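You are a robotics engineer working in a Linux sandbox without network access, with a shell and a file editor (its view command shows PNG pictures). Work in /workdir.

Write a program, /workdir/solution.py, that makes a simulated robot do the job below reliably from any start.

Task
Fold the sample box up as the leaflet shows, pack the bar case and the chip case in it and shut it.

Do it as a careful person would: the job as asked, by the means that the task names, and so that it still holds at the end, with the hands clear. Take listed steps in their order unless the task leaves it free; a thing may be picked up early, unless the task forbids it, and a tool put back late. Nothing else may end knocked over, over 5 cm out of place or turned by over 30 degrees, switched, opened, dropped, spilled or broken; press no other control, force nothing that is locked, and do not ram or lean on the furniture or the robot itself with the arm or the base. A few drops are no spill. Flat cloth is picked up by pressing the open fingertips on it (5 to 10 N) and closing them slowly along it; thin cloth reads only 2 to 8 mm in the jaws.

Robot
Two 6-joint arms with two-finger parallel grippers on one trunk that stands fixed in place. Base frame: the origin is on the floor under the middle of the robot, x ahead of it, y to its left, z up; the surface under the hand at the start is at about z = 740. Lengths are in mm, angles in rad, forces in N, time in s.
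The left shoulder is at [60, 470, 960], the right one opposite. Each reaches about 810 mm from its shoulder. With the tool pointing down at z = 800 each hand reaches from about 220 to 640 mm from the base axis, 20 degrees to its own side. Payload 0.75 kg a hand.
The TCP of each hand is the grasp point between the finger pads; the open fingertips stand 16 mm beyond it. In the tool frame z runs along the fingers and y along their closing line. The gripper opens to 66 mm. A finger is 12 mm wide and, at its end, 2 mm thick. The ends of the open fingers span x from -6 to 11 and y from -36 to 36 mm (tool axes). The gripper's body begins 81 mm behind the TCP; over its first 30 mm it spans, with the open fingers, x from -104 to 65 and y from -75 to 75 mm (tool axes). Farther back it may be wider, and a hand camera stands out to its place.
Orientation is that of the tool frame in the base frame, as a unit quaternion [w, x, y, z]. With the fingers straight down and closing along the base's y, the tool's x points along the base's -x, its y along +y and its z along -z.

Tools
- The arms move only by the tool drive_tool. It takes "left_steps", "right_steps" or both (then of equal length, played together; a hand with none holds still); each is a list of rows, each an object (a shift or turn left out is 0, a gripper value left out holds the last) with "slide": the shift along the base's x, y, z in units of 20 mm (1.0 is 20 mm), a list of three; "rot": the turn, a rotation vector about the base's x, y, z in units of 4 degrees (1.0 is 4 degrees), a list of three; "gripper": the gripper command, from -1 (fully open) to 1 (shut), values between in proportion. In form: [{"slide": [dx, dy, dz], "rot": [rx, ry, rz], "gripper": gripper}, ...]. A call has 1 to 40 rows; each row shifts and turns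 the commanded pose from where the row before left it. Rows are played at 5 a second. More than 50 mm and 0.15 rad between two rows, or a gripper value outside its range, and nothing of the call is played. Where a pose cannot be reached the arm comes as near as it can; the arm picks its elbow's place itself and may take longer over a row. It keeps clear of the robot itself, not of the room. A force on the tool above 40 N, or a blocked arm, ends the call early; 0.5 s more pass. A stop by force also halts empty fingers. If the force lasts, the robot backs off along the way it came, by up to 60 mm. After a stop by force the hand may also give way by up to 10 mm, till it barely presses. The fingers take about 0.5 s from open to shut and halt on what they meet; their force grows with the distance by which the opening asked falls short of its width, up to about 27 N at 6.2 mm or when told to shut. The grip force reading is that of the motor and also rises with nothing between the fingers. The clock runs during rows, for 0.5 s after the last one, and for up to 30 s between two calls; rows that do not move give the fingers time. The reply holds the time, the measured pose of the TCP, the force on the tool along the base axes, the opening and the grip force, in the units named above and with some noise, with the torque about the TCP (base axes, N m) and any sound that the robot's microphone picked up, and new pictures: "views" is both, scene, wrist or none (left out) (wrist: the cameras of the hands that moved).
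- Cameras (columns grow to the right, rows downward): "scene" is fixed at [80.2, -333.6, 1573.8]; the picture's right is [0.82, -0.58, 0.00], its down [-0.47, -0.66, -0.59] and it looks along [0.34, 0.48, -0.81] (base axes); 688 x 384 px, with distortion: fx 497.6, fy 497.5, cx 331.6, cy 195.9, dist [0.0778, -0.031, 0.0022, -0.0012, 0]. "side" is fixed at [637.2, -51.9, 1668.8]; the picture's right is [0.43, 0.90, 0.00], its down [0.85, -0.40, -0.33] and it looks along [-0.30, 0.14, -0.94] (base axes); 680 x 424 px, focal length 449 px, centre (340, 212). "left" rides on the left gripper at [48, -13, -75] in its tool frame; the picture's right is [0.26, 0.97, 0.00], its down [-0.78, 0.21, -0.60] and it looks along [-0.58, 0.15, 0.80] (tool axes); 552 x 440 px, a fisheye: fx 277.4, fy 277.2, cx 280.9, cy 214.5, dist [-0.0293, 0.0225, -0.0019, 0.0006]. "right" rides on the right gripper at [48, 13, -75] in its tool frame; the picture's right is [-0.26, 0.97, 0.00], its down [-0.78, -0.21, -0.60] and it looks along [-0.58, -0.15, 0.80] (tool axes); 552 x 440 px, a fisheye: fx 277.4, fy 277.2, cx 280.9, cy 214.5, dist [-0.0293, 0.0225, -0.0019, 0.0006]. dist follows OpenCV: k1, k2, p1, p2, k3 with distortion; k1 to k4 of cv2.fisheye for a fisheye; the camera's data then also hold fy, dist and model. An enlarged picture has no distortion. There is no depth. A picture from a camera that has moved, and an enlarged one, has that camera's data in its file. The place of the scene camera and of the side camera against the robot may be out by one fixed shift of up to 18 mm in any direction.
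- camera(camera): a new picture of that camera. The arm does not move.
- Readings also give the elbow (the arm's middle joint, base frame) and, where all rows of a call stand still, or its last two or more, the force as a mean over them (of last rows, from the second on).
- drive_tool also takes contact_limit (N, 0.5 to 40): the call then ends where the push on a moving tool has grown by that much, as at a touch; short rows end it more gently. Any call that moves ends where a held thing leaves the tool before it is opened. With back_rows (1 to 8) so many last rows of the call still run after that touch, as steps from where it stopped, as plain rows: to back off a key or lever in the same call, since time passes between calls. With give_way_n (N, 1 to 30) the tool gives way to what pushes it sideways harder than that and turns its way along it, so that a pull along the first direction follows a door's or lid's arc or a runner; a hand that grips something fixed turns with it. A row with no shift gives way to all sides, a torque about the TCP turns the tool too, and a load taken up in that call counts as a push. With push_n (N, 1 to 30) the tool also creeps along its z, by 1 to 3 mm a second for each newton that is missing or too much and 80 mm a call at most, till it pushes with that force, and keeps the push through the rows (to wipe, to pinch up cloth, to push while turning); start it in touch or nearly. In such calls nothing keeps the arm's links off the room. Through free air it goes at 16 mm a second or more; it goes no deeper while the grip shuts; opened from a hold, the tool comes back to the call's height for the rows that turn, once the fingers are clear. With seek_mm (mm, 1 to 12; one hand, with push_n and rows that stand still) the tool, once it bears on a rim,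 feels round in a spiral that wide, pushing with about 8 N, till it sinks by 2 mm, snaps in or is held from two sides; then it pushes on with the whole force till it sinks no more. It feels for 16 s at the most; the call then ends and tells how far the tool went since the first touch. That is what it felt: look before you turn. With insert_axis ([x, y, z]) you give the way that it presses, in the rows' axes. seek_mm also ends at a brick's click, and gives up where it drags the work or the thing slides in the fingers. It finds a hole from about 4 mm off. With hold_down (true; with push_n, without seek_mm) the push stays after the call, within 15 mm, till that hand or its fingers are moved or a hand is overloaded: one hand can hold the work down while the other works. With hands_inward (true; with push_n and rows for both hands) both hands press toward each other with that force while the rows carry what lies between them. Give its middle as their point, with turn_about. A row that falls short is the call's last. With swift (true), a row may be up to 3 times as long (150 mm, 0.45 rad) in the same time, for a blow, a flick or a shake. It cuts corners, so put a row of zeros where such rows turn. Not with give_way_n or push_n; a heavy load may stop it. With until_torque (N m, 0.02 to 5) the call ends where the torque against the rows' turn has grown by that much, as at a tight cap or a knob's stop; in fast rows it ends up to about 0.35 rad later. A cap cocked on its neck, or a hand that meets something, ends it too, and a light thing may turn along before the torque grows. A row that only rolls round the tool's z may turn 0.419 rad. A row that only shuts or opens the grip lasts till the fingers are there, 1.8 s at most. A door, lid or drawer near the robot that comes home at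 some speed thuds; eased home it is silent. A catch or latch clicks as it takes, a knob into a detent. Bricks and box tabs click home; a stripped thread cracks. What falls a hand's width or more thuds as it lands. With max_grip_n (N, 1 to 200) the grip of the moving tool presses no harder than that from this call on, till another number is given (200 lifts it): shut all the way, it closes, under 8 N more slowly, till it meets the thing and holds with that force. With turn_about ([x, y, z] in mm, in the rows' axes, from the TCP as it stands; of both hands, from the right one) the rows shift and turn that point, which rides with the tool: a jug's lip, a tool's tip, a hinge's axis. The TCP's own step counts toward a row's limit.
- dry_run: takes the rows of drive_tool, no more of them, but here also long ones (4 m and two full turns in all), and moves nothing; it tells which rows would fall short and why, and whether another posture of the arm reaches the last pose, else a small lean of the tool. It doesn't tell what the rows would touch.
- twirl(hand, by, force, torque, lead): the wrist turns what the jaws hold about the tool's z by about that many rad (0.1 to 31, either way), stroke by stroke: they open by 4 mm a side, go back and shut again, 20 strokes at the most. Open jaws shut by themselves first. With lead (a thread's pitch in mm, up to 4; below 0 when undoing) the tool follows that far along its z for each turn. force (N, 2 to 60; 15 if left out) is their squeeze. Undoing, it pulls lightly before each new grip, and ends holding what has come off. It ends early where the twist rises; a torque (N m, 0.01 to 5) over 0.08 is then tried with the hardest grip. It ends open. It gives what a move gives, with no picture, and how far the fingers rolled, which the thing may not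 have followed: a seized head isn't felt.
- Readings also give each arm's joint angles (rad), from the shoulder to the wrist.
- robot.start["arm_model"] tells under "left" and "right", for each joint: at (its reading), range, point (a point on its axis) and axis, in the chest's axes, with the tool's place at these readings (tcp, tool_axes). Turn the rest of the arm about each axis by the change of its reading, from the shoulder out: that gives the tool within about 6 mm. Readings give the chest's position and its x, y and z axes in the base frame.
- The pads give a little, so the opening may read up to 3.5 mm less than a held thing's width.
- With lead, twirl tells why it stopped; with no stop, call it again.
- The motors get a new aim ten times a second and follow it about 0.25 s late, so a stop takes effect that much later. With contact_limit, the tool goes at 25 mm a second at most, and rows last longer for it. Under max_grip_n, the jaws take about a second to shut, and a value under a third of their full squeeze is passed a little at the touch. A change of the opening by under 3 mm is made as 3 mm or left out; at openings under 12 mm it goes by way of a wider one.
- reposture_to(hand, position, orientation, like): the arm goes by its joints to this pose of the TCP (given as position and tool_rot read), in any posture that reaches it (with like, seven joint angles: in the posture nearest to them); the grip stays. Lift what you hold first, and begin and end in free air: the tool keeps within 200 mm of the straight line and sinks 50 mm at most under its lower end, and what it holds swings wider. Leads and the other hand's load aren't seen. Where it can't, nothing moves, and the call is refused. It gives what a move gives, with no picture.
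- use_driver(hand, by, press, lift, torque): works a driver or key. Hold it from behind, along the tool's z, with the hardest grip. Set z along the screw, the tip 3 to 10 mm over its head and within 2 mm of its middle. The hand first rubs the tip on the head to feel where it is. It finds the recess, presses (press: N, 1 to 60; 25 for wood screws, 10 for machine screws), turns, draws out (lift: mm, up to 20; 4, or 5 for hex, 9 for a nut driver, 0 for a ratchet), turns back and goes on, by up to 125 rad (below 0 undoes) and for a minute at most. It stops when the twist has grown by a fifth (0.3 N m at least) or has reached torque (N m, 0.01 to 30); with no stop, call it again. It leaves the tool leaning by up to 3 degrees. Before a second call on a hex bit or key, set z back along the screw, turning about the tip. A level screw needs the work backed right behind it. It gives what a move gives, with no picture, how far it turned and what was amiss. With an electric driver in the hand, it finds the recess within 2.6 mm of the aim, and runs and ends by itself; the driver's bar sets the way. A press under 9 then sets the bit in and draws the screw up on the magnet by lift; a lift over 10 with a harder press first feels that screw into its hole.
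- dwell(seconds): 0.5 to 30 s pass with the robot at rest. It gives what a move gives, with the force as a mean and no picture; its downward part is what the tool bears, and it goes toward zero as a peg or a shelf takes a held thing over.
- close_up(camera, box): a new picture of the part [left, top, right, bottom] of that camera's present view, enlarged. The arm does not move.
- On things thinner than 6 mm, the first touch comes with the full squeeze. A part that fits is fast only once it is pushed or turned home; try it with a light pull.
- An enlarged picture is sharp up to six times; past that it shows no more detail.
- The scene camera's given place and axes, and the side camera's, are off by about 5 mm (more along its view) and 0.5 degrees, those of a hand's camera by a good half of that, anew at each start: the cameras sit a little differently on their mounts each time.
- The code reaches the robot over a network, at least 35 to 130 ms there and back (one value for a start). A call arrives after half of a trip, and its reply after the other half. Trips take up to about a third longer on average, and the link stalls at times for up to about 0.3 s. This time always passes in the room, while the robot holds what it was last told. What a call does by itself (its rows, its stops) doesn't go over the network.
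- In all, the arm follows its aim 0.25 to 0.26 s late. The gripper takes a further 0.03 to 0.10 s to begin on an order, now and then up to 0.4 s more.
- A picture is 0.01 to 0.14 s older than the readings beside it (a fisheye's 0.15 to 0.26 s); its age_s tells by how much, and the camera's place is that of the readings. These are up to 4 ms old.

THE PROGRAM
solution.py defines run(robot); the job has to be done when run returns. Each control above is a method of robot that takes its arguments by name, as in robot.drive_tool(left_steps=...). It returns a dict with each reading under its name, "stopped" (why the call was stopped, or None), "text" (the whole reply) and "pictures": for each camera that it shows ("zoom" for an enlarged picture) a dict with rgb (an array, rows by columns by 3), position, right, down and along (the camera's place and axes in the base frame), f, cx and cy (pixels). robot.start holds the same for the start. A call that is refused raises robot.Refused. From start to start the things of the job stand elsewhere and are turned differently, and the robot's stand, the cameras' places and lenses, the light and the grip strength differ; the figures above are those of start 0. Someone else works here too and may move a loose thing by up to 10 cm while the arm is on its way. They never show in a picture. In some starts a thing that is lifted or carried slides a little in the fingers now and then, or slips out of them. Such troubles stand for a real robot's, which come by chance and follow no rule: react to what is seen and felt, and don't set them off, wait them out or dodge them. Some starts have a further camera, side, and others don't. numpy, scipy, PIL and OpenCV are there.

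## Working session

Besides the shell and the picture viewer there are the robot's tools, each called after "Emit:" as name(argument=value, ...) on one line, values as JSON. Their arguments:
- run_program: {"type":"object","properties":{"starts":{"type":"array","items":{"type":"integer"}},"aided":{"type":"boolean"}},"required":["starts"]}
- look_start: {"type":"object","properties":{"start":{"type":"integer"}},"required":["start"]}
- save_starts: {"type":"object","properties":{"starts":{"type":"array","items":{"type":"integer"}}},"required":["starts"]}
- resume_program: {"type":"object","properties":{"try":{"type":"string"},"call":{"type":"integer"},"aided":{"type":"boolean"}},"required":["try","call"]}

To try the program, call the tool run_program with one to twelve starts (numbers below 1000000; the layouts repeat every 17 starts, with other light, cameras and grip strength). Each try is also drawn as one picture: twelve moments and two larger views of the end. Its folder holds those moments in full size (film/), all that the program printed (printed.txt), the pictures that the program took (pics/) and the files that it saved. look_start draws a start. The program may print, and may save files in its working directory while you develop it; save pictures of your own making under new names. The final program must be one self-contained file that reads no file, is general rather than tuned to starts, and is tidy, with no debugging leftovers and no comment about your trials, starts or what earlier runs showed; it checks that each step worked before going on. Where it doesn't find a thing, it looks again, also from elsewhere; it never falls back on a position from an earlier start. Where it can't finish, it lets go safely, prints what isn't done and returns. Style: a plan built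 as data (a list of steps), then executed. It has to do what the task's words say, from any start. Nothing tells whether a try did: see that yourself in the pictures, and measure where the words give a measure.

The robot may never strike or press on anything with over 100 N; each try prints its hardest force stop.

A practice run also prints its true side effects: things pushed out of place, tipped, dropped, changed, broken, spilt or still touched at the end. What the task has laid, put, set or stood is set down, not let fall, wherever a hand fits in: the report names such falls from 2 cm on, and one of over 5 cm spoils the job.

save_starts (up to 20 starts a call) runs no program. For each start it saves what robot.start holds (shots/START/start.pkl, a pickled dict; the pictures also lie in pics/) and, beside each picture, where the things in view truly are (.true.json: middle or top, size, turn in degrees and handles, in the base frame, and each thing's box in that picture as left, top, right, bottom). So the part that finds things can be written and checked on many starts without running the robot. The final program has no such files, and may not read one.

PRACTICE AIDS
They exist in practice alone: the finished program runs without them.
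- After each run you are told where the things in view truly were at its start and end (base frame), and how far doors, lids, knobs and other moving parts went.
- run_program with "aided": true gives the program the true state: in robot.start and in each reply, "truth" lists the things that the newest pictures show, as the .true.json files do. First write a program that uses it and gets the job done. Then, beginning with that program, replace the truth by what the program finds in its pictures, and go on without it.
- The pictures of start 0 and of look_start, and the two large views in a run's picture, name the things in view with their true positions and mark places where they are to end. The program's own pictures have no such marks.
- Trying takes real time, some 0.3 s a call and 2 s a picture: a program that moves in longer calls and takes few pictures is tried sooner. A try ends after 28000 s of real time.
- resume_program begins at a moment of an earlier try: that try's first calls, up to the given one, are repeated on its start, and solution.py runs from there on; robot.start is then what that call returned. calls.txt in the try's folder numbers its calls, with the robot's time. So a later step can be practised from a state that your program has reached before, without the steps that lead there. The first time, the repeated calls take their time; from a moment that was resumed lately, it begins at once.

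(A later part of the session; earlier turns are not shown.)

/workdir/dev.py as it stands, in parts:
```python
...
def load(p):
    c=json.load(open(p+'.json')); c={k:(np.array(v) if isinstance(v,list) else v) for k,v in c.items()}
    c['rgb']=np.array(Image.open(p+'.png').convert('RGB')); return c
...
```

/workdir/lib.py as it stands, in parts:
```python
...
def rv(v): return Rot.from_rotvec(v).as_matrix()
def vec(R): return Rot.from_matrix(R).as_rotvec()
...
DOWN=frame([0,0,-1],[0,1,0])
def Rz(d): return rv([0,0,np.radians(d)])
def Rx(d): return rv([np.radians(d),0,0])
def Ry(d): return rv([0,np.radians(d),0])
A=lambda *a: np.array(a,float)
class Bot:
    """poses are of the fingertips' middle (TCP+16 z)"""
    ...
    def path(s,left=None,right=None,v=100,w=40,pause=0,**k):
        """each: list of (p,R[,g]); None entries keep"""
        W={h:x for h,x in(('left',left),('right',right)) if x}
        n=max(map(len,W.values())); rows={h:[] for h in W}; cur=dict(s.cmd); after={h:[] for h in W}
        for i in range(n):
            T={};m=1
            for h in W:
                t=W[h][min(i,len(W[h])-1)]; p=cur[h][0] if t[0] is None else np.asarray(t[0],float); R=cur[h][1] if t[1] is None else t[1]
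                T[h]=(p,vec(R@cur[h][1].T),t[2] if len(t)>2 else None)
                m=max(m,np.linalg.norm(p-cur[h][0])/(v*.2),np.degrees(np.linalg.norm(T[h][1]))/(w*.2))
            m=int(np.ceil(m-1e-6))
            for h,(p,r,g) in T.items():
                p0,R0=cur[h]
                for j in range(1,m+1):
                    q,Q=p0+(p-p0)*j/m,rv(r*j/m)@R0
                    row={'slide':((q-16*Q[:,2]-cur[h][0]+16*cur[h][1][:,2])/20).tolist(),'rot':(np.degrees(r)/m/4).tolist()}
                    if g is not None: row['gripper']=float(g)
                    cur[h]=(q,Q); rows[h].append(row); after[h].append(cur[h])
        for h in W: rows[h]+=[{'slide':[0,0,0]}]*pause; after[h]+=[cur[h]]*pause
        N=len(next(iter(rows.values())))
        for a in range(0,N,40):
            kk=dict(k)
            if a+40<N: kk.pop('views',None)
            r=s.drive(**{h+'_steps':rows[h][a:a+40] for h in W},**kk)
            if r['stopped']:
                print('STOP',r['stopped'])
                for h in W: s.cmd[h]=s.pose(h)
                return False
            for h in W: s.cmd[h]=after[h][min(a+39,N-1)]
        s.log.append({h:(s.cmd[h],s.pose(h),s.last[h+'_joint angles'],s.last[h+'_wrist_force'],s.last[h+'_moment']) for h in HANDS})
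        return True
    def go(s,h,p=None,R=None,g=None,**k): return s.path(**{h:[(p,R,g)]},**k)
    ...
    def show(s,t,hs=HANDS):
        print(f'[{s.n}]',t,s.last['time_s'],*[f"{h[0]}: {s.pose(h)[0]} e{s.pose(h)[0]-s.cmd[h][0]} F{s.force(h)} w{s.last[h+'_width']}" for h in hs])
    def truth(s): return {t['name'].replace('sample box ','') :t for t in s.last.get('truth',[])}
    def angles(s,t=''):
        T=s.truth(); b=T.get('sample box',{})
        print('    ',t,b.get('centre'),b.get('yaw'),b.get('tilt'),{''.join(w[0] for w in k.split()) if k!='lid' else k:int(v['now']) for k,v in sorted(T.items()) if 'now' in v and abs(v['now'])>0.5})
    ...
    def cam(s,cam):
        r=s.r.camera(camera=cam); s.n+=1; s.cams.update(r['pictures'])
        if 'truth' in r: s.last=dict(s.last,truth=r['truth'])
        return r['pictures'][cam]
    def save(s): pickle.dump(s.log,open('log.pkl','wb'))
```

View /workdir/a.png

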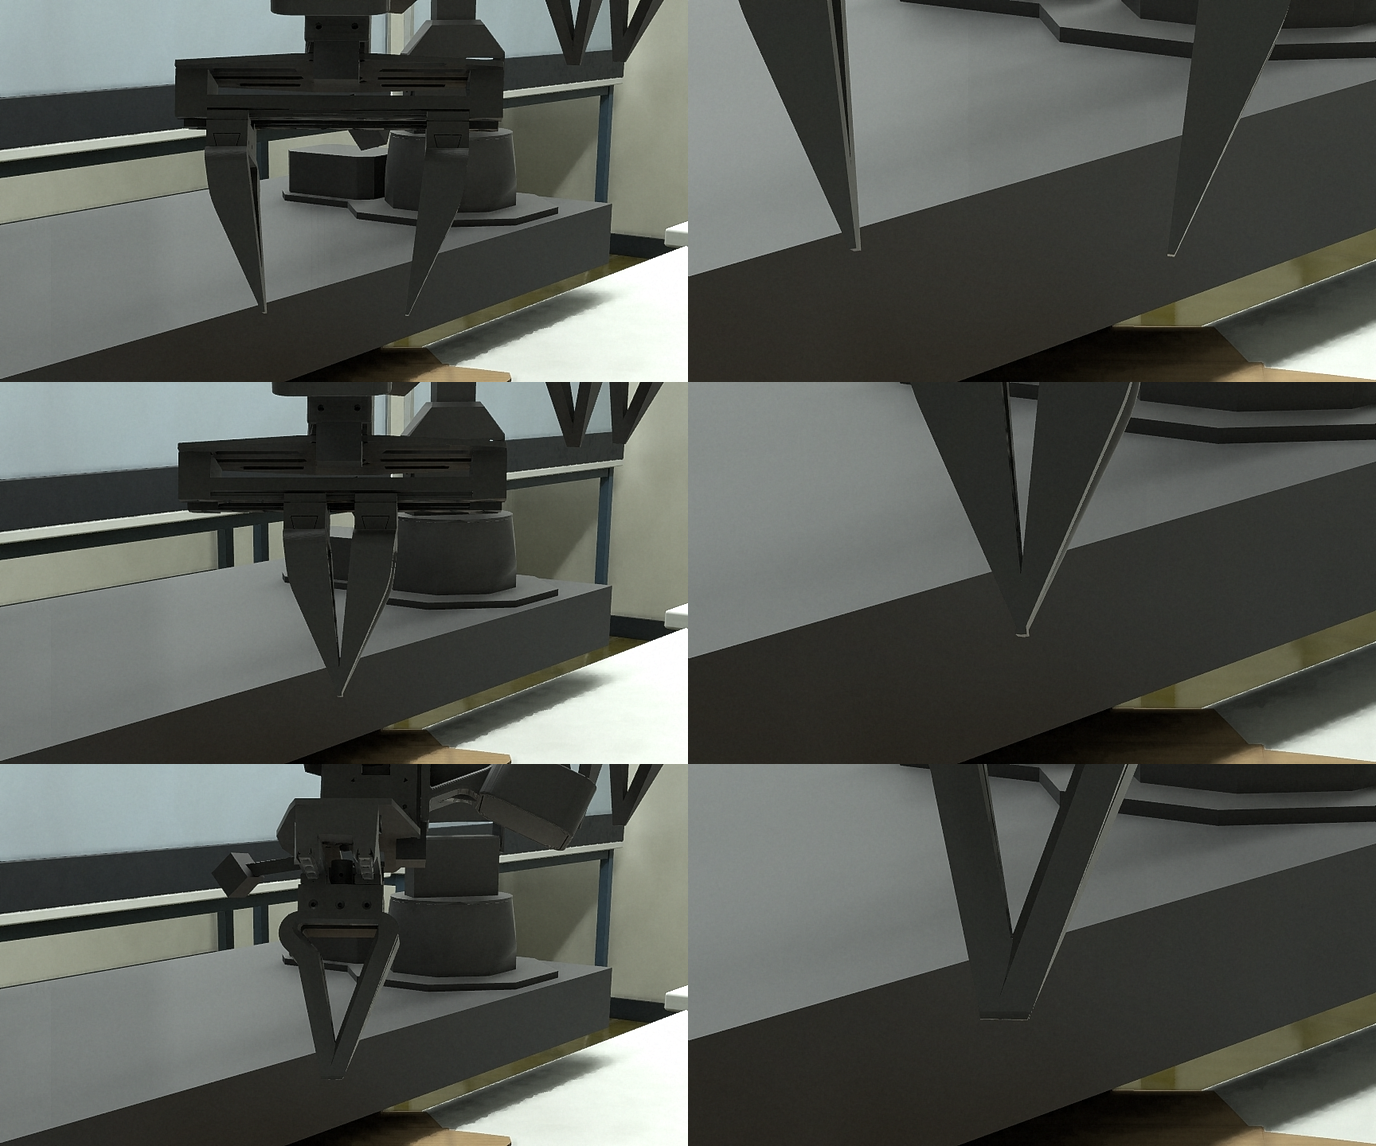

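```bash
cd /workdir
cat > solution.py <<'E'
import sys; sys.path.insert(0,'/workdir')
from lib import *
def run(robot):
    b=Bot(robot)
    T=b.truth()['sample box']; o=A(*T['centre'][:2],740); Q=Rz(T['yaw'])
    RL=Rx(-30)@Rz(-90)@DOWN   # D405 toward -y ...
    RL=Rx(-30)@Rz(90)@DOWN
    print(RL)
    p=o+Q@A(0,40,3)
    b.go('left',p+A(0,0,30),Q@RL,-1,pause=2,views='wrist'); b.show('above')
    for dz in(5,0,-5,-10,-15):
        b.go('left',p+A(0,0,dz),v=40); b.show(dz,['left'])
    b.cam('side'); b.angles()
    o2=A(335,30,740); Q=Rz(0)
    b.go('left',o2+A(0,40,-12),RL,v=60,pause=1); b.show('dragged'); b.cam('side'); b.angles()
    T=b.truth()['sample box']; o=A(*T['centre'][:2],740); Q=Rz(T['yaw'])
    RR=Q@Ry(15)@Rx(30)@Rz(-90)@DOWN
    print(RR)
    ty=RR[:,1]*np.sign(RR[0,1])
    def F(u,z,v=-30): return o+Q@A(u,v,z)-33*ty
    b.go('right',F(145,120),RR,-1); b.go('right',F(145,20),pause=1,views='wrist'); b.show('above')
    for dz in(5,0,-5,-8):
        b.go('right',F(145,dz),v=40); b.show(dz,['right'])
    for u in(135,128,121):
        b.go('right',F(u,-6),v=40); b.show(u,['right'])
    b.cam('right'); b.angles()
    for a in(5,15,30,60,90):
        b.go('right',F(71.5+50*np.cos(np.radians(a)),50*np.sin(np.radians(a))),v=40,views='wrist'); b.show(a,['right']); b.angles()
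    b.go('right',F(110,50),v=40,views='wrist',pause=3); b.show('back'); b.angles()
    b.go('right',F(110,100),v=40,views='wrist',pause=10); b.show('back'); b.cam('side'); b.angles()
    b.save()
E
```

```text
(no output)
```

Emit:
run_program(starts=[13], aided=true)

```text
start 13: the program ran to its end; ended at 35 s after 27 calls; force stops 1, the hardest at 40 N; side effects: sample box is still touched; picture: runs/005_start13/film.png
truly, at the start (base frame, mm): sample box middle [324.0, 120.0, 741.0], turned -2.0 degrees; bar case middle [367.0, -175.0, 748.0], turned -153.0 degrees; sample box inside top [324.0, 122.0, 743.0], turned -2.0 degrees; chip case middle [540.0, -120.0, 748.0], turned -175.0 degrees; sample box inner wall middle [320.0, -30.0, 741.0], turned to -0.0 degrees (shut 90.0, open 0.0); sample box wall top middle [321.0, 2.0, 741.0], turned to -0.0 degrees (shut 90.0, open 0.0); sample box front wall middle [322.0, 35.0, 741.0], turned to -0.0 degrees (shut 90.0, open 0.0); sample box left side middle [224.0, 123.0, 741.0], turned to -0.0 degrees (shut 90.0, open 0.0); sample box left front ear middle [221.0, 41.0, 741.0], turned to -0.0 degrees (shut 90.0, open 0.0); sample box right front ear middle [422.0, 35.0, 741.0], turned to -0.0 degrees (shut 90.0, open 0.0); sample box left back ear middle [226.0, 206.0, 741.0], turned to 0.0 degrees (shut 90.0, open 0.0); sample box back wall middle [327.0, 206.0, 741.0], turned to -0.0 degrees (shut 90.0, open 0.0); sample box right side middle [425.0, 117.0, 741.0], turned to -0.0 degrees (shut 90.0, open 0.0); sample box right back ear middle [427.0, 200.0, 741.0], turned to 0.0 degrees (shut 90.0, open 0.0); sample box left lid wing middle [243.0, 292.0, 741.0], turned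 to 0.0 degrees (shut 90.0, open 0.0); sample box lid middle [330.0, 286.0, 741.0], turned to -0.0 degrees (shut 90.0, open 0.0)
truly, at the end (base frame, mm): sample box middle [333.0, 91.0, 741.0], turned 0.0 degrees; bar case middle [367.0, -175.0, 748.0], turned -153.0 degrees; sample box inside top [333.0, 93.0, 743.0], turned 0.0 degrees; chip case middle [540.0, -120.0, 748.0], turned -175.0 degrees; sample box back wall middle [333.0, 177.0, 742.0], turned to 0.1 degrees (shut 90.0, open 0.0); sample box left back ear middle [233.0, 174.0, 742.0], turned to 0.4 degrees (shut 90.0, open 0.0); sample box left side middle [232.0, 92.0, 742.0], turned to 0.4 degrees (shut 90.0, open 0.0); sample box right back ear middle [434.0, 174.0, 742.0], turned to 0.4 degrees (shut 90.0, open 0.0); sample box right side middle [434.0, 91.0, 742.0], turned to -0.0 degrees (shut 90.0, open 0.0); sample box right front ear middle [433.0, 9.0, 742.0], turned to -0.0 degrees (shut 90.0, open 0.0); sample box lid middle [333.0, 258.0, 742.0], turned to -0.1 degrees (shut 90.0, open 0.0); sample box front wall middle [333.0, 6.0, 742.0], turned to 0.4 degrees (shut 90.0, open 0.0); sample box wall top middle [333.0, -27.0, 742.0], turned to -0.1 degrees (shut 90.0, open 0.0); sample box left lid wing middle [246.0, 260.0, 742.0], turned to 0.1 degrees (shut 90.0, open 0.0); sample box inner wall middle [333.0, -59.0, 742.0], turned to -0.1 degrees (shut 90.0, open 0.0); sample box right lid wing middle [421.0, 260.0, 742.0], turned to -0.0 degrees (shut 90.0, open 0.0)
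truly, parts that move: sample box inner wall turns from 90 (shut) to 0 (open) degrees: -0 at the start, -0.1 to -0 on the way, -0.1 at the end; sample box wall top turns from 90 (shut) to 0 (open) degrees: -0 at the start, -0.1 to -0 on the way, -0.1 at the end; sample box front wall turns from 90 (shut) to 0 (open) degrees: -0 at the start, -0 to 0.5 on the way, 0.4 at the end; sample box left side turns from 90 (shut) to 0 (open) degrees: -0 at the start, -0 to 0.4 on the way, 0.4 at the end; sample box left front ear turns from 90 (shut) to 0 (open) degrees: -0 at the start, -0 to 0.3 on the way, 0.3 at the end; sample box right front ear turns from 90 (shut) to 0 (open) degrees: -0 at the start, -0 to 0.2 on the way, -0 at the end; sample box left back ear turns from 90 (shut) to 0 (open) degrees: 0 at the start, 0 to 0.4 on the way, 0.4 at the end; sample box back wall turns from 90 (shut) to 0 (open) degrees: -0 at the start, -0 to 0.2 on the way, 0.1 at the end
325.3 161.4 757. ] e[-0.1  1.5  9. ] F[ 1.6 -0.3  2.5] w66.0
[3] 0 6.4 l: [324.3 162.1 750.3] e[-1.1  2.1  7.3] F[0.1 1.2 3.2] w66.0
[4] -5 7.2 l: [324.7 160.7 749.3] e[-0.7  0.7 11.3] F[-3.   6.  14.1] w66.0
[5] -10 8.1 l: [325.8 159.3 749.1] e[ 0.4 -0.6 16.1] F[-3.1  9.8 22.6] w66.0
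[6] -15 9.0 l: [326.4 157.5 749.5] e[ 1.1 -2.5 21.5] F[-5.8 13.3 30.1] w66.0
      [326.0, 116.0, 741.0] -2.0 0 {}
STOP stopped in row 5 (left hand): the force on the tool passed its limit at 40 N (the readings are from after the stop); the commanded pose is now the measured one
[8] dragged 10.7 l: [333.1 131.1 749.5] e[0. 0. 0.] F[ 3.  -3.9  2.2] w66.0 r: [ 321.1 -149.2 1000.1] e[0.  0.2 1. ] F[-3.7 -3.9 -2.4] w66.0
      [334.0, 90.0, 741.0] 1.0 0 {}
[[ 0.1  1.  -0.2]
 [ 0.9  0.   0.5]
 [ 0.5 -0.3 -0.8]]
[11] above 16.0 l: [333.  131.7 749.8] e[-0.1  0.6  0.2] F[ 1.9 -3.9 -0.5] w66.0 r: [426.9  29.7 784.5] e[-20.8 -32.3  15.9] F[4.5 6.  0.8] w66.0
[12] 5 17.0 r: [426.4  29.8 773.4] e[-21.3 -32.2  19.8] F[-2.6 -3.1  2.1] w66.0
[13] 0 17.9 r: [426.6  29.7 768.1] e[-21.1 -32.3  19.5] F[-5.7 -4.4  2.9] w66.0
[14] -5 18.8 r: [427.2  30.  763.5] e[-20.4 -31.9  19.9] F[ 0.2 -1.4  2.8] w66.0
[15] -8 19.7 r: [426.9  29.6 759.6] e[-20.7 -32.3  19. ] F[0.5 1.3 2.2] w66.0
[16] 135 20.8 r: [421.   24.9 751.6] e[-16.7 -36.9   9. ] F[14.6 13.1  1. ] w66.0
[17] 128 21.6 r: [416.2  23.6 751.6] e[-14.4 -38.1   9.1] F[14.5 11.9  1.5] w66.0
[18] 121 22.5 r: [409.9  23.5 751.5] e[-13.7 -38.1   9. ] F[14.  10.   1.4] w66.0
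      [333.0, 91.0, 741.0] 0.0 0 {}
[20] 5 23.7 r: [404.5  24.  751.9] e[-19.4 -37.6  -1. ] F[ 4.7  2.5 -2.9] w66.0
      [333.0, 91.0, 741.0] 0.0 0 {}
[21] 15 24.8 r: [400.1  24.7 755.7] e[-22.3 -36.9  -5.8] F[11.5 11.9 -5.6] w66.0
      [333.0, 91.0, 741.0] 0.0 0 {}
[22] 30 25.9 r: [396.2  25.4 768.9] e[-21.2 -36.1  -4.6] F[ 9.9 11.1 -4.3] w66.0
      [333.0, 91.0, 741.0] 0.0 0 {}
[23] 60 27.4 r: [377.7  24.4 787.8] e[-21.4 -36.8  -4. ] F[11.1 11.7 -3. ] w66.0
      [333.0, 91.0, 741.0] 0.0 0 {}
[24] 90 28.9 r: [353.6  24.2 796.3] e[-20.5 -36.5  -2.3] F[10.3 11.  -3.4] w66.0
      [333.0, 91.0, 741.0] 0.0 0 {}
[25] back 31.1 l: [332.1 132.8 749.8] e[-1.   1.8  0.3] F[ 1.2 -2.3  0.8] w66.0 r: [390.9  29.8 816.5] e[-21.8 -31.6  17.9] F[-11.5 -11.1   1.6] w66.0
      [333.0, 91.0, 741.0] 0.0 0 {}
[26] back 35.2 l: [332.4 133.  749.7] e[-0.7  2.   0.2] F[ 0.8 -1.3  0. ] w66.0 r: [388.7  26.9 841.1] e[-24.  -34.4  -7.4] F[-0.9  0.  -4.2] w66.0
      [333.0, 91.0, 741.0] 0.0 0 {}
```

```bash
cd /workdir; ls runs/005_start13; python3 - <<'E'
import pickle,numpy as np
from lib import *
L=pickle.load(open('runs/005_start13/log.pkl','rb'))
for l in L[6:]:
    (pc,Rc),(p,R),q,F,M=l['right']
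    S=A(60,-470,960)
    print(np.linalg.norm(pc-216*Rc[:,2]-S).round(),np.linalg.norm(p-216*R[:,2]-S).round(),np.degrees(vec(R@Rc.T)),q)
E
```

```text
calls.txt
film
film.png
log.pkl
pics
printed.txt
solution.py
617.0 606.0 [-3.3 -5.1 12.7] [0.778, 1.145, 0.0, 0.274, 0.476, 1.611, 2.213]
610.0 591.0 [-3.3 -5.1 12.4] [0.778, 1.134, 0.0, 0.632, 0.496, 1.302, 2.056]
611.0 591.0 [-3.2 -5.2 12.5] [0.778, 1.148, 0.0, 0.642, 0.499, 1.279, 2.04]
611.0 591.0 [-3.3 -5.1 12.4] [0.777, 1.157, 0.0, 0.642, 0.501, 1.272, 2.037]
611.0 591.0 [-3.1 -5.2 12.3] [0.777, 1.164, 0.0, 0.642, 0.501, 1.264, 2.032]
611.0 590.0 [-3.1 -5.2 12.3] [0.777, 1.171, 0.0, 0.642, 0.503, 1.258, 2.028]
604.0 584.0 [-3.3 -5.  12.1] [0.778, 1.136, 0.0, 0.738, 0.515, 1.204, 2.004]
599.0 579.0 [-3.4 -5.1 11.8] [0.784, 1.11, 0.0, 0.792, 0.517, 1.176, 1.998]
594.0 574.0 [-3.6 -5.1 11.7] [0.791, 1.084, 0.0, 0.845, 0.52, 1.148, 1.995]
594.0 574.0 [-3.9 -4.4 12. ] [0.798, 1.082, 0.0, 0.848, 0.52, 1.161, 2.002]
592.0 573.0 [-4.1 -4.  12.3] [0.803, 1.072, 0.0, 0.855, 0.52, 1.169, 2.009]
588.0 571.0 [-4.1 -4.  12.3] [0.81, 1.037, 0.0, 0.88, 0.518, 1.175, 2.019]
576.0 560.0 [-4.4 -3.8 12.7] [0.833, 0.951, 0.0, 0.983, 0.517, 1.155, 2.03]
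559.0 544.0 [-4.5 -4.  12.6] [0.866, 0.871, 0.0, 1.11, 0.525, 1.098, 2.033]
585.0 568.0 [-3.  -5.2 12.6] [0.82, 0.939, 0.0, 0.911, 0.51, 1.204, 2.044]
589.0 574.0 [-4.6 -3.4 12.6] [0.82, 0.927, 0.0, 0.848, 0.492, 1.307, 2.103]
```

```bash
cd /workdir
python3 - <<'E'
import re
s=open('/workdir/lib.py').read()
s=s.replace("        N=len(next(iter(rows.values())))","""        for h in W:
            d=max(np.linalg.norm(p-216*R[:,2]-A(60,470 if h=='left' else -470,960)) for p,R in after[h])
            if d>595: print('REACH',h,d)
        N=len(next(iter(rows.values())))""")
s=s.replace("            if r['stopped']:","            if 'short' in r['text']: print('SHORT',[l for l in r['text'].split('\\n') if 'short' in l])\n            if r['stopped']:")
open('/workdir/lib.py','w').write(s)
E
cat > solution.py <<'E'
import sys; sys.path.insert(0,'/workdir')
from lib import *
def run(robot):
    b=Bot(robot)
    T=b.truth()['sample box']; o=A(*T['centre'][:2],740); Q=Rz(T['yaw'])
    RL=Rx(-30)@Rz(90)@DOWN
    p=o+Q@A(0,60,3)
    b.go('left',p+A(0,0,30),Q@RL,-1,pause=1)
    b.go('left',p+A(0,0,-3),v=40); b.show('press',['left'])
    o2=A(320,50,740)
    b.go('left',o2+A(0,60,0),RL,v=60,pause=1); b.show('dragged'); b.cam('side'); b.angles()
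    T=b.truth()['sample box']; o=A(*T['centre'][:2],740); Q=Rz(T['yaw'])
    RR=Q@Ry(15)@Rx(35)@Rz(-90)@DOWN
    ty=RR[:,1]*np.sign(RR[0,1])
    def F(u,z,v=-30): return o+Q@A(u,v,z)-33*ty
    b.go('right',F(145,120),RR,-1); b.go('right',F(145,20),pause=1,views='wrist'); b.show('above')
    for dz in(5,0,-4):
        b.go('right',F(145,dz),v=40); b.show(dz,['right'])
    for u in(135,128,121):
        b.go('right',F(u,-2),v=40); b.show(u,['right'])
    b.cam('right'); b.angles()
    for a in(8,15,30,60,90):
        b.go('right',F(71.5+50*np.cos(np.radians(a)),5+50*np.sin(np.radians(a))),v=40,views='wrist'); b.show(a,['right']); b.angles()
    b.go('right',F(110,50),v=40,views='wrist',pause=3); b.show('back'); b.angles()
    b.go('right',F(110,100),v=40,views='wrist',pause=10); b.show('back'); b.cam('side'); b.angles()
    b.save()
E
```

```text
(no output)
```

Emit:
run_program(starts=[13], aided=true)

```text
start 13: the program ran to its end; ended at 31 s after 21 calls; force stops 0; side effects: sample box is still touched; picture: runs/006_start13/film.png
truly, at the start (base frame, mm): sample box middle [324.0, 120.0, 741.0], turned -2.0 degrees; bar case middle [367.0, -175.0, 748.0], turned -153.0 degrees; sample box inside top [324.0, 122.0, 743.0], turned -2.0 degrees; chip case middle [540.0, -120.0, 748.0], turned -175.0 degrees; sample box inner wall middle [320.0, -30.0, 741.0], turned to -0.0 degrees (shut 90.0, open 0.0); sample box wall top middle [321.0, 2.0, 741.0], turned to -0.0 degrees (shut 90.0, open 0.0); sample box front wall middle [322.0, 35.0, 741.0], turned to -0.0 degrees (shut 90.0, open 0.0); sample box left side middle [224.0, 123.0, 741.0], turned to -0.0 degrees (shut 90.0, open 0.0); sample box left front ear middle [221.0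, 41.0, 741.0], turned to -0.0 degrees (shut 90.0, open 0.0); sample box right front ear middle [422.0, 35.0, 741.0], turned to -0.0 degrees (shut 90.0, open 0.0); sample box left back ear middle [226.0, 206.0, 741.0], turned to 0.0 degrees (shut 90.0, open 0.0); sample box back wall middle [327.0, 206.0, 741.0], turned to -0.0 degrees (shut 90.0, open 0.0); sample box right side middle [425.0, 117.0, 741.0], turned to -0.0 degrees (shut 90.0, open 0.0); sample box right back ear middle [427.0, 200.0, 741.0], turned to 0.0 degrees (shut 90.0, open 0.0); sample box left lid wing middle [243.0, 292.0, 741.0], turned to 0.0 degrees (shut 90.0, open 0.0); sample box lid middle [330.0, 286.0, 741.0], turned to -0.0 degrees (shut 90.0, open 0.0)
truly, at the end (base frame, mm): sample box middle [317.0, 57.0, 741.0], turned -3.0 degrees; bar case middle [367.0, -175.0, 748.0], turned -153.0 degrees; sample box inside top [317.0, 59.0, 743.0], turned -3.0 degrees; chip case middle [540.0, -120.0, 748.0], turned -175.0 degrees; sample box back wall middle [321.0, 143.0, 741.0], turned to 0.1 degrees (shut 90.0, open 0.0); sample box left back ear middle [220.0, 144.0, 742.0], turned to 1.2 degrees (shut 90.0, open 0.0); sample box right side middle [418.0, 53.0, 742.0], turned to 0.1 degrees (shut 90.0, open 0.0); sample box right front ear middle [414.0, -30.0, 742.0], turned to -0.0 degrees (shut 90.0, open 0.0); sample box left side middle [217.0, 61.0, 742.0], turned to 0.1 degrees (shut 90.0, open 0.0); sample box lid middle [325.0, 223.0, 742.0], turned to 0.0 degrees (shut 90.0, open 0.0); sample box right back ear middle [421.0, 135.0, 742.0], turned to 1.2 degrees (shut 90.0, open 0.0); sample box left lid wing middle [238.0, 230.0, 742.0], turned to 0.0 degrees (shut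 90.0, open 0.0); sample box front wall middle [313.0, -29.0, 742.0], turned to 0.0 degrees (shut 90.0, open 0.0); sample box right lid wing middle [412.0, 222.0, 742.0], turned to 0.0 degrees (shut 90.0, open 0.0); sample box wall top middle [312.0, -61.0, 742.0], turned to -0.1 degrees (shut 90.0, open 0.0); sample box left front ear middle [213.0, -21.0, 742.0], turned to -0.0 degrees (shut 90.0, open 0.0)
truly, parts that move: sample box inner wall turns from 90 (shut) to 0 (open) degrees: -0 at the start, -0 to -0 on the way, -0 at the end; sample box wall top turns from 90 (shut) to 0 (open) degrees: -0 at the start, -0.1 to -0 on the way, -0.1 at the end; sample box front wall turns from 90 (shut) to 0 (open) degrees: -0 at the start, -0 to -0 on the way, 0 at the end; sample box left side turns from 90 (shut) to 0 (open) degrees: -0 at the start, -0 to 0.1 on the way, 0.1 at the end; sample box left front ear turns from 90 (shut) to 0 (open) degrees: -0 at the start, -0 to -0 on the way, -0 at the end; sample box right front ear turns from 90 (shut) to 0 (open) degrees: -0 at the start, -0 to -0 on the way, -0 at the end; sample box left back ear turns from 90 (shut) to 0 (open) degrees: 0 at the start, 0 to 1.2 on the way, 1.2 at the end; sample box back wall turns from 90 (shut) to 0 (open) degrees: -0 at the start, -0 to 0.1 on the way, 0.1 at the end
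[2] press 5.5 l: [324.1 180.8 749.3] e[-1.9  0.9  9.3] F[-1.2  3.1  6.9] w66.0
[3] dragged 7.5 l: [320.  115.8 748.7] e[-0.   5.8  8.7] F[-4.1 10.6 10.4] w66.0 r: [ 321.3 -148.9  999.9] e[0.2 0.4 0.8] F[-0.5 -2.4 -1.1] w66.0
      [326.0, 66.0, 741.0] 3.0 0 {}
[6] above 13.0 l: [320.1 114.1 748.7] e[0.1 4.1 8.7] F[-3.6  8.1  8.9] w66.0 r: [437.9  40.3 767.4] e[-2.7 -1.7 -1.1] F[ 0.1 -0.4  2.5] w66.0
[7] 5 14.1 r: [436.5  39.  752.1] e[-4.  -3.  -1.5] F[-7.4 -6.5  3.7] w66.0
[8] 0 15.0 r: [437.6  39.7 751.8] e[-3.  -2.3  3.3] F[-4.8 -5.6  6.2] w65.8
[9] -4 15.8 r: [438.   39.8 751.8] e[-2.5 -2.1  7.2] F[-11.3 -12.2  11.3] w65.1
[10] 135 16.9 r: [437.5  39.3 751.1] e[ 6.9 -2.2  4.6] F[14.6 13.   3.6] w66.0
[11] 128 17.8 r: [433.9  37.1 751. ] e[10.4 -4.   4.5] F[14.8 11.2  5.6] w66.0
[12] 121 18.6 r: [429.1  35.  750.9] e[12.5 -5.7  4.4] F[16.2  8.1  5.6] w66.0
      [327.0, 64.0, 741.0] 3.0 0 {}
[14] 8 19.9 r: [425.8  32.8 751.3] e[ 9.2 -7.9 -9.2] F[15.   8.2  0.3] w66.0
      [326.0, 63.0, 741.0] 3.0 0 {}
[15] 15 20.7 r: [423.8  29.9 751.5] e[  8.4 -10.8 -15. ] F[14.6  7.9 -3.1] w66.0
      [325.0, 62.0, 741.0] 2.0 0 {}
[16] 30 21.8 r: [420.   24.5 755.6] e[  9.6 -15.9 -22.9] F[17.1  5.9 -5. ] w66.0
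      [322.0, 60.0, 742.0] 0.0 0 {'rs': 3}
[17] 60 23.3 r: [389.4  32.5 774. ] e[ -2.8  -6.9 -22.8] F[ 8.3 10.4 -4.7] w66.0
      [317.0, 57.0, 741.0] -3.0 0 {'lbe': 1, 'rbe': 1}
[18] 90 24.7 r: [363.7  31.3 782.8] e[ -3.5  -6.9 -20.7] F[ 9.   9.9 -4.4] w66.0
      [317.0, 57.0, 741.0] -3.0 0 {'lbe': 1, 'rbe': 1}
[19] back 27.0 l: [316.7 110.4 748.7] e[-3.3  0.4  8.7] F[-4.7  2.6  8.9] w66.0 r: [402.4  38.2 798. ] e[-3.2 -1.9 -0.5] F[-10.8  -9.8   2.1] w66.0
      [317.0, 57.0, 741.0] -3.0 0 {'lbe': 1, 'rbe': 1}
[20] back 31.1 l: [316.8 110.4 748.7] e[-3.2  0.4  8.7] F[-3.4  2.8  9.9] w66.0 r: [399.8  34.6 821.9] e[ -5.8  -5.6 -26.6] F[ 1.6  1.4 -3.8] w66.0
      [317.0, 57.0, 741.0] -3.0 0 {'lbe': 1, 'rbe': 1}
```

```bash
cd /workdir; cat > kin.py <<'E'
import numpy as np
from scipy.spatial.transform import Rotation as Rot
def rod(a,t):
    x,y,z=a; K=np.array([[0,-z,y],[z,0,-x],[-y,x,0]]); return np.eye(3)+np.sin(t)*K+(1-np.cos(t))*K@K
class Arm:
    def __init__(s,m,chest):
        k=[0,1,3,4,5,6]
        s.at=np.array(m['at'])[k]; s.pt=np.array(m['point'])[k]+chest; s.ax=np.array(m['axis'])[k]; s.ax/=np.linalg.norm(s.ax,axis=1)[:,None]
        s.R=Rot.from_matrix(np.array(m['tool_axes']).T).as_matrix(); s.tip=np.array(m['tcp'])+chest+16*s.R[:,2]; s.range=np.array(m['range'])[k]
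    def fk(s,q):
        R=np.eye(3); t=np.zeros(3); P=[];X=[]
        for i in range(6):
            P.append(R@s.pt[i]+t); X.append(R@s.ax[i]); Q=rod(s.ax[i],q[i]-s.at[i]); t=t+R@(s.pt[i]-Q@s.pt[i]); R=R@Q
        p=R@s.tip+t; X=np.array(X); P=np.array(P)
        s.P=P; s.X=X
        return p,R@s.R,np.vstack([np.cross(X,p-P).T,X.T])
    def ik(s,p,R,q):
        q=np.array(q,float)
        for _ in range(40):
            a,B,J=s.fk(q); e=np.r_[p-a,200*Rot.from_matrix(R@B.T).as_rotvec()]; J[3:]*=200
            if np.abs(e).max()<1e-2: break
            d=np.linalg.solve(J.T@J+4*np.eye(6),J.T@e); q+=d*min(1,.3/np.abs(d).max())
        return q
E
cat > solution.py <<'E'
import sys; sys.path.insert(0,'/workdir')
from lib import *
def run(robot):
    b=Bot(robot); rng=np.random.default_rng(1)
    pickle.dump(robot.start['arm_model'],open('arm.pkl','wb'))
    for i in range(8):
        W={}
        for h,sg in(('left',1),('right',-1)):
            W[h]=(A(rng.uniform(270,400),sg*rng.uniform(50,200),rng.uniform(830,870)),Rx(-sg*rng.uniform(20,45))@Ry(rng.uniform(-25,10))@Rz(sg*rng.uniform(0,90))@DOWN)
        b.path(**{h:[W[h]] for h in W},v=150,w=40)
        for j in range(10):
            b.path(**{h:[(b.cmd[h][0]*.5+W[h][0]*.5+rng.uniform(-25,25,3),rv(rng.uniform(-.05,.05,3))@W[h][1])] for h in W},v=[40,100][j%2],pause=[0,0,0,3,0][j%5])
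    b.save()
E
```

```text
(no output)
```

Emit:
run_program(starts=[13,12])

```text
start 13: the program ran to its end; ended at 135 s after 88 calls; force stops 0; side effects: none; picture: runs/007_start13/film.png
truly, at the start (base frame, mm): sample box middle [324.0, 120.0, 741.0], turned -2.0 degrees; bar case middle [367.0, -175.0, 748.0], turned -153.0 degrees; sample box inside top [324.0, 122.0, 743.0], turned -2.0 degrees; chip case middle [540.0, -120.0, 748.0], turned -175.0 degrees; sample box inner wall middle [320.0, -30.0, 741.0], turned to -0.0 degrees (shut 90.0, open 0.0); sample box wall top middle [321.0, 2.0, 741.0], turned to -0.0 degrees (shut 90.0, open 0.0); sample box front wall middle [322.0, 35.0, 741.0], turned to -0.0 degrees (shut 90.0, open 0.0); sample box left side middle [224.0, 123.0, 741.0], turned to -0.0 degrees (shut 90.0, open 0.0); sample box left front ear middle [221.0, 41.0, 741.0], turned to -0.0 degrees (shut 90.0, open 0.0); sample box right front ear middle [422.0, 35.0, 741.0], turned to -0.0 degrees (shut 90.0, open 0.0); sample box left back ear middle [226.0, 206.0, 741.0], turned to 0.0 degrees (shut 90.0, open 0.0); sample box back wall middle [327.0, 206.0, 741.0], turned to -0.0 degrees (shut 90.0, open 0.0); sample box right side middle [425.0, 117.0, 741.0], turned to -0.0 degrees (shut 90.0, open 0.0); sample box right back ear middle [427.0, 200.0, 741.0], turned to 0.0 degrees (shut 90.0, open 0.0); sample box left lid wing middle [243.0, 292.0, 741.0], turned to 0.0 degrees (shut 90.0, open 0.0); sample box lid middle [330.0, 286.0, 741.0], turned to -0.0 degrees (shut 90.0, open 0.0)
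truly, at the end (base frame, mm): sample box middle [324.0, 120.0, 741.0], turned -2.0 degrees; bar case middle [367.0, -175.0, 748.0], turned -153.0 degrees; sample box inside top [324.0, 122.0, 743.0], turned -2.0 degrees; chip case middle [540.0, -120.0, 748.0], turned -175.0 degrees; sample box right side middle [425.0, 117.0, 741.0], turned to -0.0 degrees (shut 90.0, open 0.0); sample box front wall middle [322.0, 35.0, 741.0], turned to -0.0 degrees (shut 90.0, open 0.0); sample box back wall middle [327.0, 206.0, 741.0], turned to -0.0 degrees (shut 90.0, open 0.0); sample box right front ear middle [422.0, 35.0, 741.0], turned to -0.0 degrees (shut 90.0, open 0.0); sample box right back ear middle [427.0, 200.0, 741.0], turned to 0.0 degrees (shut 90.0, open 0.0); sample box wall top middle [321.0, 2.0, 741.0], turned to -0.0 degrees (shut 90.0, open 0.0); sample box left side middle [224.0, 123.0, 741.0], turned to -0.0 degrees (shut 90.0, open 0.0); sample box inner wall middle [320.0, -30.0, 741.0], turned to -0.0 degrees (shut 90.0, open 0.0); sample box left front ear middle [221.0, 41.0, 741.0], turned to -0.0 degrees (shut 90.0, open 0.0); sample box left back ear middle [226.0, 206.0, 741.0], turned to 0.0 degrees (shut 90.0, open 0.0); sample box lid middle [330.0, 286.0, 741.0], turned to -0.0 degrees (shut 90.0, open 0.0); sample box right lid wing middle [417.0, 286.0, 741.0], turned to 0.0 degrees (shut 90.0, open 0.0)
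truly, parts that move: sample box inner wall turns from 90 (shut) to 0 (open) degrees: -0 at the start, -0 to -0 on the way, -0 at the end; sample box wall top turns from 90 (shut) to 0 (open) degrees: -0 at the start, -0 to -0 on the way, -0 at the end; sample box front wall turns from 90 (shut) to 0 (open) degrees: -0 at the start, -0 to -0 on the way, -0 at the end; sample box left side turns from 90 (shut) to 0 (open) degrees: -0 at the start, -0 to -0 on the way, -0 at the end; sample box left front ear turns from 90 (shut) to 0 (open) degrees: -0 at the start, -0 to -0 on the way, -0 at the end; sample box right front ear turns from 90 (shut) to 0 (open) degrees: -0 at the start, -0 to -0 on the way, -0 at the end; sample box left back ear turns from 90 (shut) to 0 (open) degrees: 0 at the start, 0 to 0 on the way, 0 at the end; sample box back wall turns from 90 (shut) to 0 (open) degrees: -0 at the start, -0 to -0 on the way, -0 at the end
SHORT ["right hand out of reach, approached as far as the arm can: row 4 (row 4: the arm can't take that pose from this posture; short by 6.0 mm and 0.035 rad)"]
SHORT ["right hand out of reach, approached as far as the arm can: row 2 (row 2: the arm can't take that pose from this posture; short by 9.0 mm and 0.035 rad)"]
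SHORT ["left hand out of reach, approached as far as the arm can: row 6 (row 6: the arm can't take that pose from this posture; short by 15.0 mm and 0.07 rad)"]
SHORT ["left hand out of reach, approached as far as the arm can: row 2 (row 2: the arm can't take that pose from this posture; short by 5.0 mm and 0.017 rad)"]
SHORT ["left hand out of reach, approached as far as the arm can: row 1 (row 1: the arm can't take that pose from this posture; short by 16.0 mm and 0.052 rad)"]
SHORT ["left hand out of reach, approached as far as the arm can: row 2 (row 2: the arm can't take that pose from this posture; short by 3.0 mm and 0.017 rad)"]
SHORT ["left hand out of reach, approached as far as the arm can: row 1 (row 1: the arm can't take that pose from this posture; short by 8.0 mm and 0.035 rad)"]

start 12: the program ran to its end; ended at 121 s after 88 calls; force stops 0; side effects: none; picture: runs/007_start12/film.png
truly, at the start (base frame, mm): sample box middle [479.0, 96.0, 741.0], turned 6.0 degrees; bar case middle [380.0, -255.0, 748.0], turned -8.0 degrees; sample box inside top [479.0, 98.0, 743.0], turned 6.0 degrees; chip case middle [323.0, -84.0, 748.0], turned 1.0 degrees; sample box left back ear middle [370.0, 167.0, 741.0], turned to 0.0 degrees (shut 90.0, open 0.0); sample box left side middle [379.0, 85.0, 741.0], turned to -0.0 degrees (shut 90.0, open 0.0); sample box left front ear middle [388.0, 3.0, 741.0], turned to -0.0 degrees (shut 90.0, open 0.0); sample box left lid wing middle [374.0, 254.0, 741.0], turned to 0.0 degrees (shut 90.0, open 0.0); sample box back wall middle [469.0, 181.0, 741.0], turned to -0.0 degrees (shut 90.0, open 0.0); sample box inner wall middle [495.0, -53.0, 741.0], turned to -0.0 degrees (shut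 90.0, open 0.0); sample box wall top middle [492.0, -22.0, 741.0], turned to -0.0 degrees (shut 90.0, open 0.0); sample box lid middle [461.0, 261.0, 741.0], turned to -0.0 degrees (shut 90.0, open 0.0); sample box front wall middle [488.0, 11.0, 741.0], turned to -0.0 degrees (shut 90.0, open 0.0); sample box lid flap middle [452.0, 336.0, 741.0], turned to -0.0 degrees (shut 90.0, open 0.0); sample box right back ear middle [570.0, 189.0, 741.0], turned to 0.0 degrees (shut 90.0, open 0.0); sample box right lid wing middle [547.0, 273.0, 741.0], turned to 0.0 degrees (shut 90.0, open 0.0)
truly, at the end (base frame, mm): sample box middle [479.0, 96.0, 741.0], turned 6.0 degrees; bar case middle [380.0, -255.0, 748.0], turned -8.0 degrees; sample box inside top [479.0, 98.0, 743.0], turned 6.0 degrees; chip case middle [323.0, -84.0, 748.0], turned 1.0 degrees; sample box left lid wing middle [374.0, 254.0, 741.0], turned to 0.0 degrees (shut 90.0, open 0.0); sample box left back ear middle [370.0, 167.0, 741.0], turned to 0.0 degrees (shut 90.0, open 0.0); sample box lid middle [461.0, 261.0, 741.0], turned to -0.0 degrees (shut 90.0, open 0.0); sample box left side middle [379.0, 85.0, 741.0], turned to -0.0 degrees (shut 90.0, open 0.0); sample box back wall middle [469.0, 181.0, 741.0], turned to -0.0 degrees (shut 90.0, open 0.0); sample box left front ear middle [388.0, 3.0, 741.0], turned to -0.0 degrees (shut 90.0, open 0.0); sample box lid flap middle [452.0, 336.0, 741.0], turned to -0.0 degrees (shut 90.0, open 0.0); sample box inner wall middle [495.0, -53.0, 741.0], turned to -0.0 degrees (shut 90.0, open 0.0); sample box wall top middle [492.0, -22.0, 741.0], turned to -0.0 degrees (shut 90.0, open 0.0); sample box right lid wing middle [547.0, 273.0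, 741.0], turned to 0.0 degrees (shut 90.0, open 0.0); sample box front wall middle [488.0, 11.0, 741.0], turned to -0.0 degrees (shut 90.0, open 0.0); sample box right back ear middle [570.0, 189.0, 741.0], turned to 0.0 degrees (shut 90.0, open 0.0)
truly, parts that move: sample box left back ear turns from 90 (shut) to 0 (open) degrees: 0 at the start, 0 to 0 on the way, 0 at the end; sample box left side turns from 90 (shut) to 0 (open) degrees: -0 at the start, -0 to -0 on the way, -0 at the end; sample box left front ear turns from 90 (shut) to 0 (open) degrees: -0 at the start, -0 to -0 on the way, -0 at the end; sample box left lid wing turns from 90 (shut) to 0 (open) degrees: 0 at the start, 0 to 0 on the way, 0 at the end; sample box back wall turns from 90 (shut) to 0 (open) degrees: -0 at the start, -0 to -0 on the way, -0 at the end; sample box inner wall turns from 90 (shut) to 0 (open) degrees: -0 at the start, -0 to -0 on the way, -0 at the end; sample box wall top turns from 90 (shut) to 0 (open) degrees: -0 at the start, -0 to -0 on the way, -0 at the end; sample box lid turns from 90 (shut) to 0 (open) degrees: -0 at the start, -0 to -0 on the way, -0 at the end
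now the measured one
SHORT ["right hand out of reach, approached as far as the arm can: row 1 (row 1: the arm can't take that pose from this posture; short by 2.0 mm and 0.052 rad)"]
STOP stopped in row 1 (right hand): the arm was blocked; the commanded pose is now the measured one
SHORT ["right hand out of reach, approached as far as the arm can: row 2 (row 2: the arm can't take that pose from this posture; short by 4.0 mm and 0.035 rad)"]
SHORT ["right hand out of reach, approached as far as the arm can: row 1 (row 1: the arm can't take that pose from this posture; short by 13.0 mm and 0.035 rad)"]
STOP stopped in row 5 (right hand): the arm was blocked; the commanded pose is now the measured one
SHORT ["right hand out of reach, approached as far as the arm can: row 1 (row 1: the arm can't take that pose from this posture; short by 7.0 mm and 0.087 rad)"]
STOP stopped in row 6 (right hand): the arm was blocked; the commanded pose is now the measured one
STOP stopped in row 4 (right hand): the arm was blocked; the commanded pose is now the measured one
SHORT ['right hand out of reach, approached as far as the arm can: row 1 (row 1: joint 4 at its end (1 is at the shoulder); short by 10.0 mm and 0.07 rad)']
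SHORT ['right hand out of reach, approached as far as the arm can: row 2 (row 2: joint 4 at its end (1 is at the shoulder); short by 10.0 mm and 0.035 rad)']
SHORT ['right hand out of reach, approached as far as the arm can: row 2 (row 2: joint 4 at its end (1 is at the shoulder); short by 17.0 mm and 0.052 rad)']
SHORT ['right hand out of reach, approached as far as the arm can: row 2 (row 2: joint 4 at its end (1 is at the shoulder); short by 7.0 mm and 0.14 rad)']
SHORT ['right hand out of reach, approached as far as the arm can: row 3 (row 3: joint 4 at its end (1 is at the shoulder); short by 6.0 mm and 0.035 rad)']
SHORT ["right hand out of reach, approached as far as the arm can: row 1 (row 1: the arm can't take that pose from this posture; short by 16.0 mm and 0.087 rad)"]
SHORT ['right hand out of reach, approached as far as the arm can: row 2 (row 2: joint 4 at its end (1 is at the shoulder); short by 7.0 mm and 0.052 rad)']
SHORT ["right hand out of reach, approached as far as the arm can: row 1 (row 1: the arm can't take that pose from this posture; short by 4.0 mm and 0.017 rad)"]
SHORT ["right hand out of reach, approached as far as the arm can: row 1 (row 1: the arm can't take that pose from this posture; short by 4.0 mm and 0.017 rad)"]
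```

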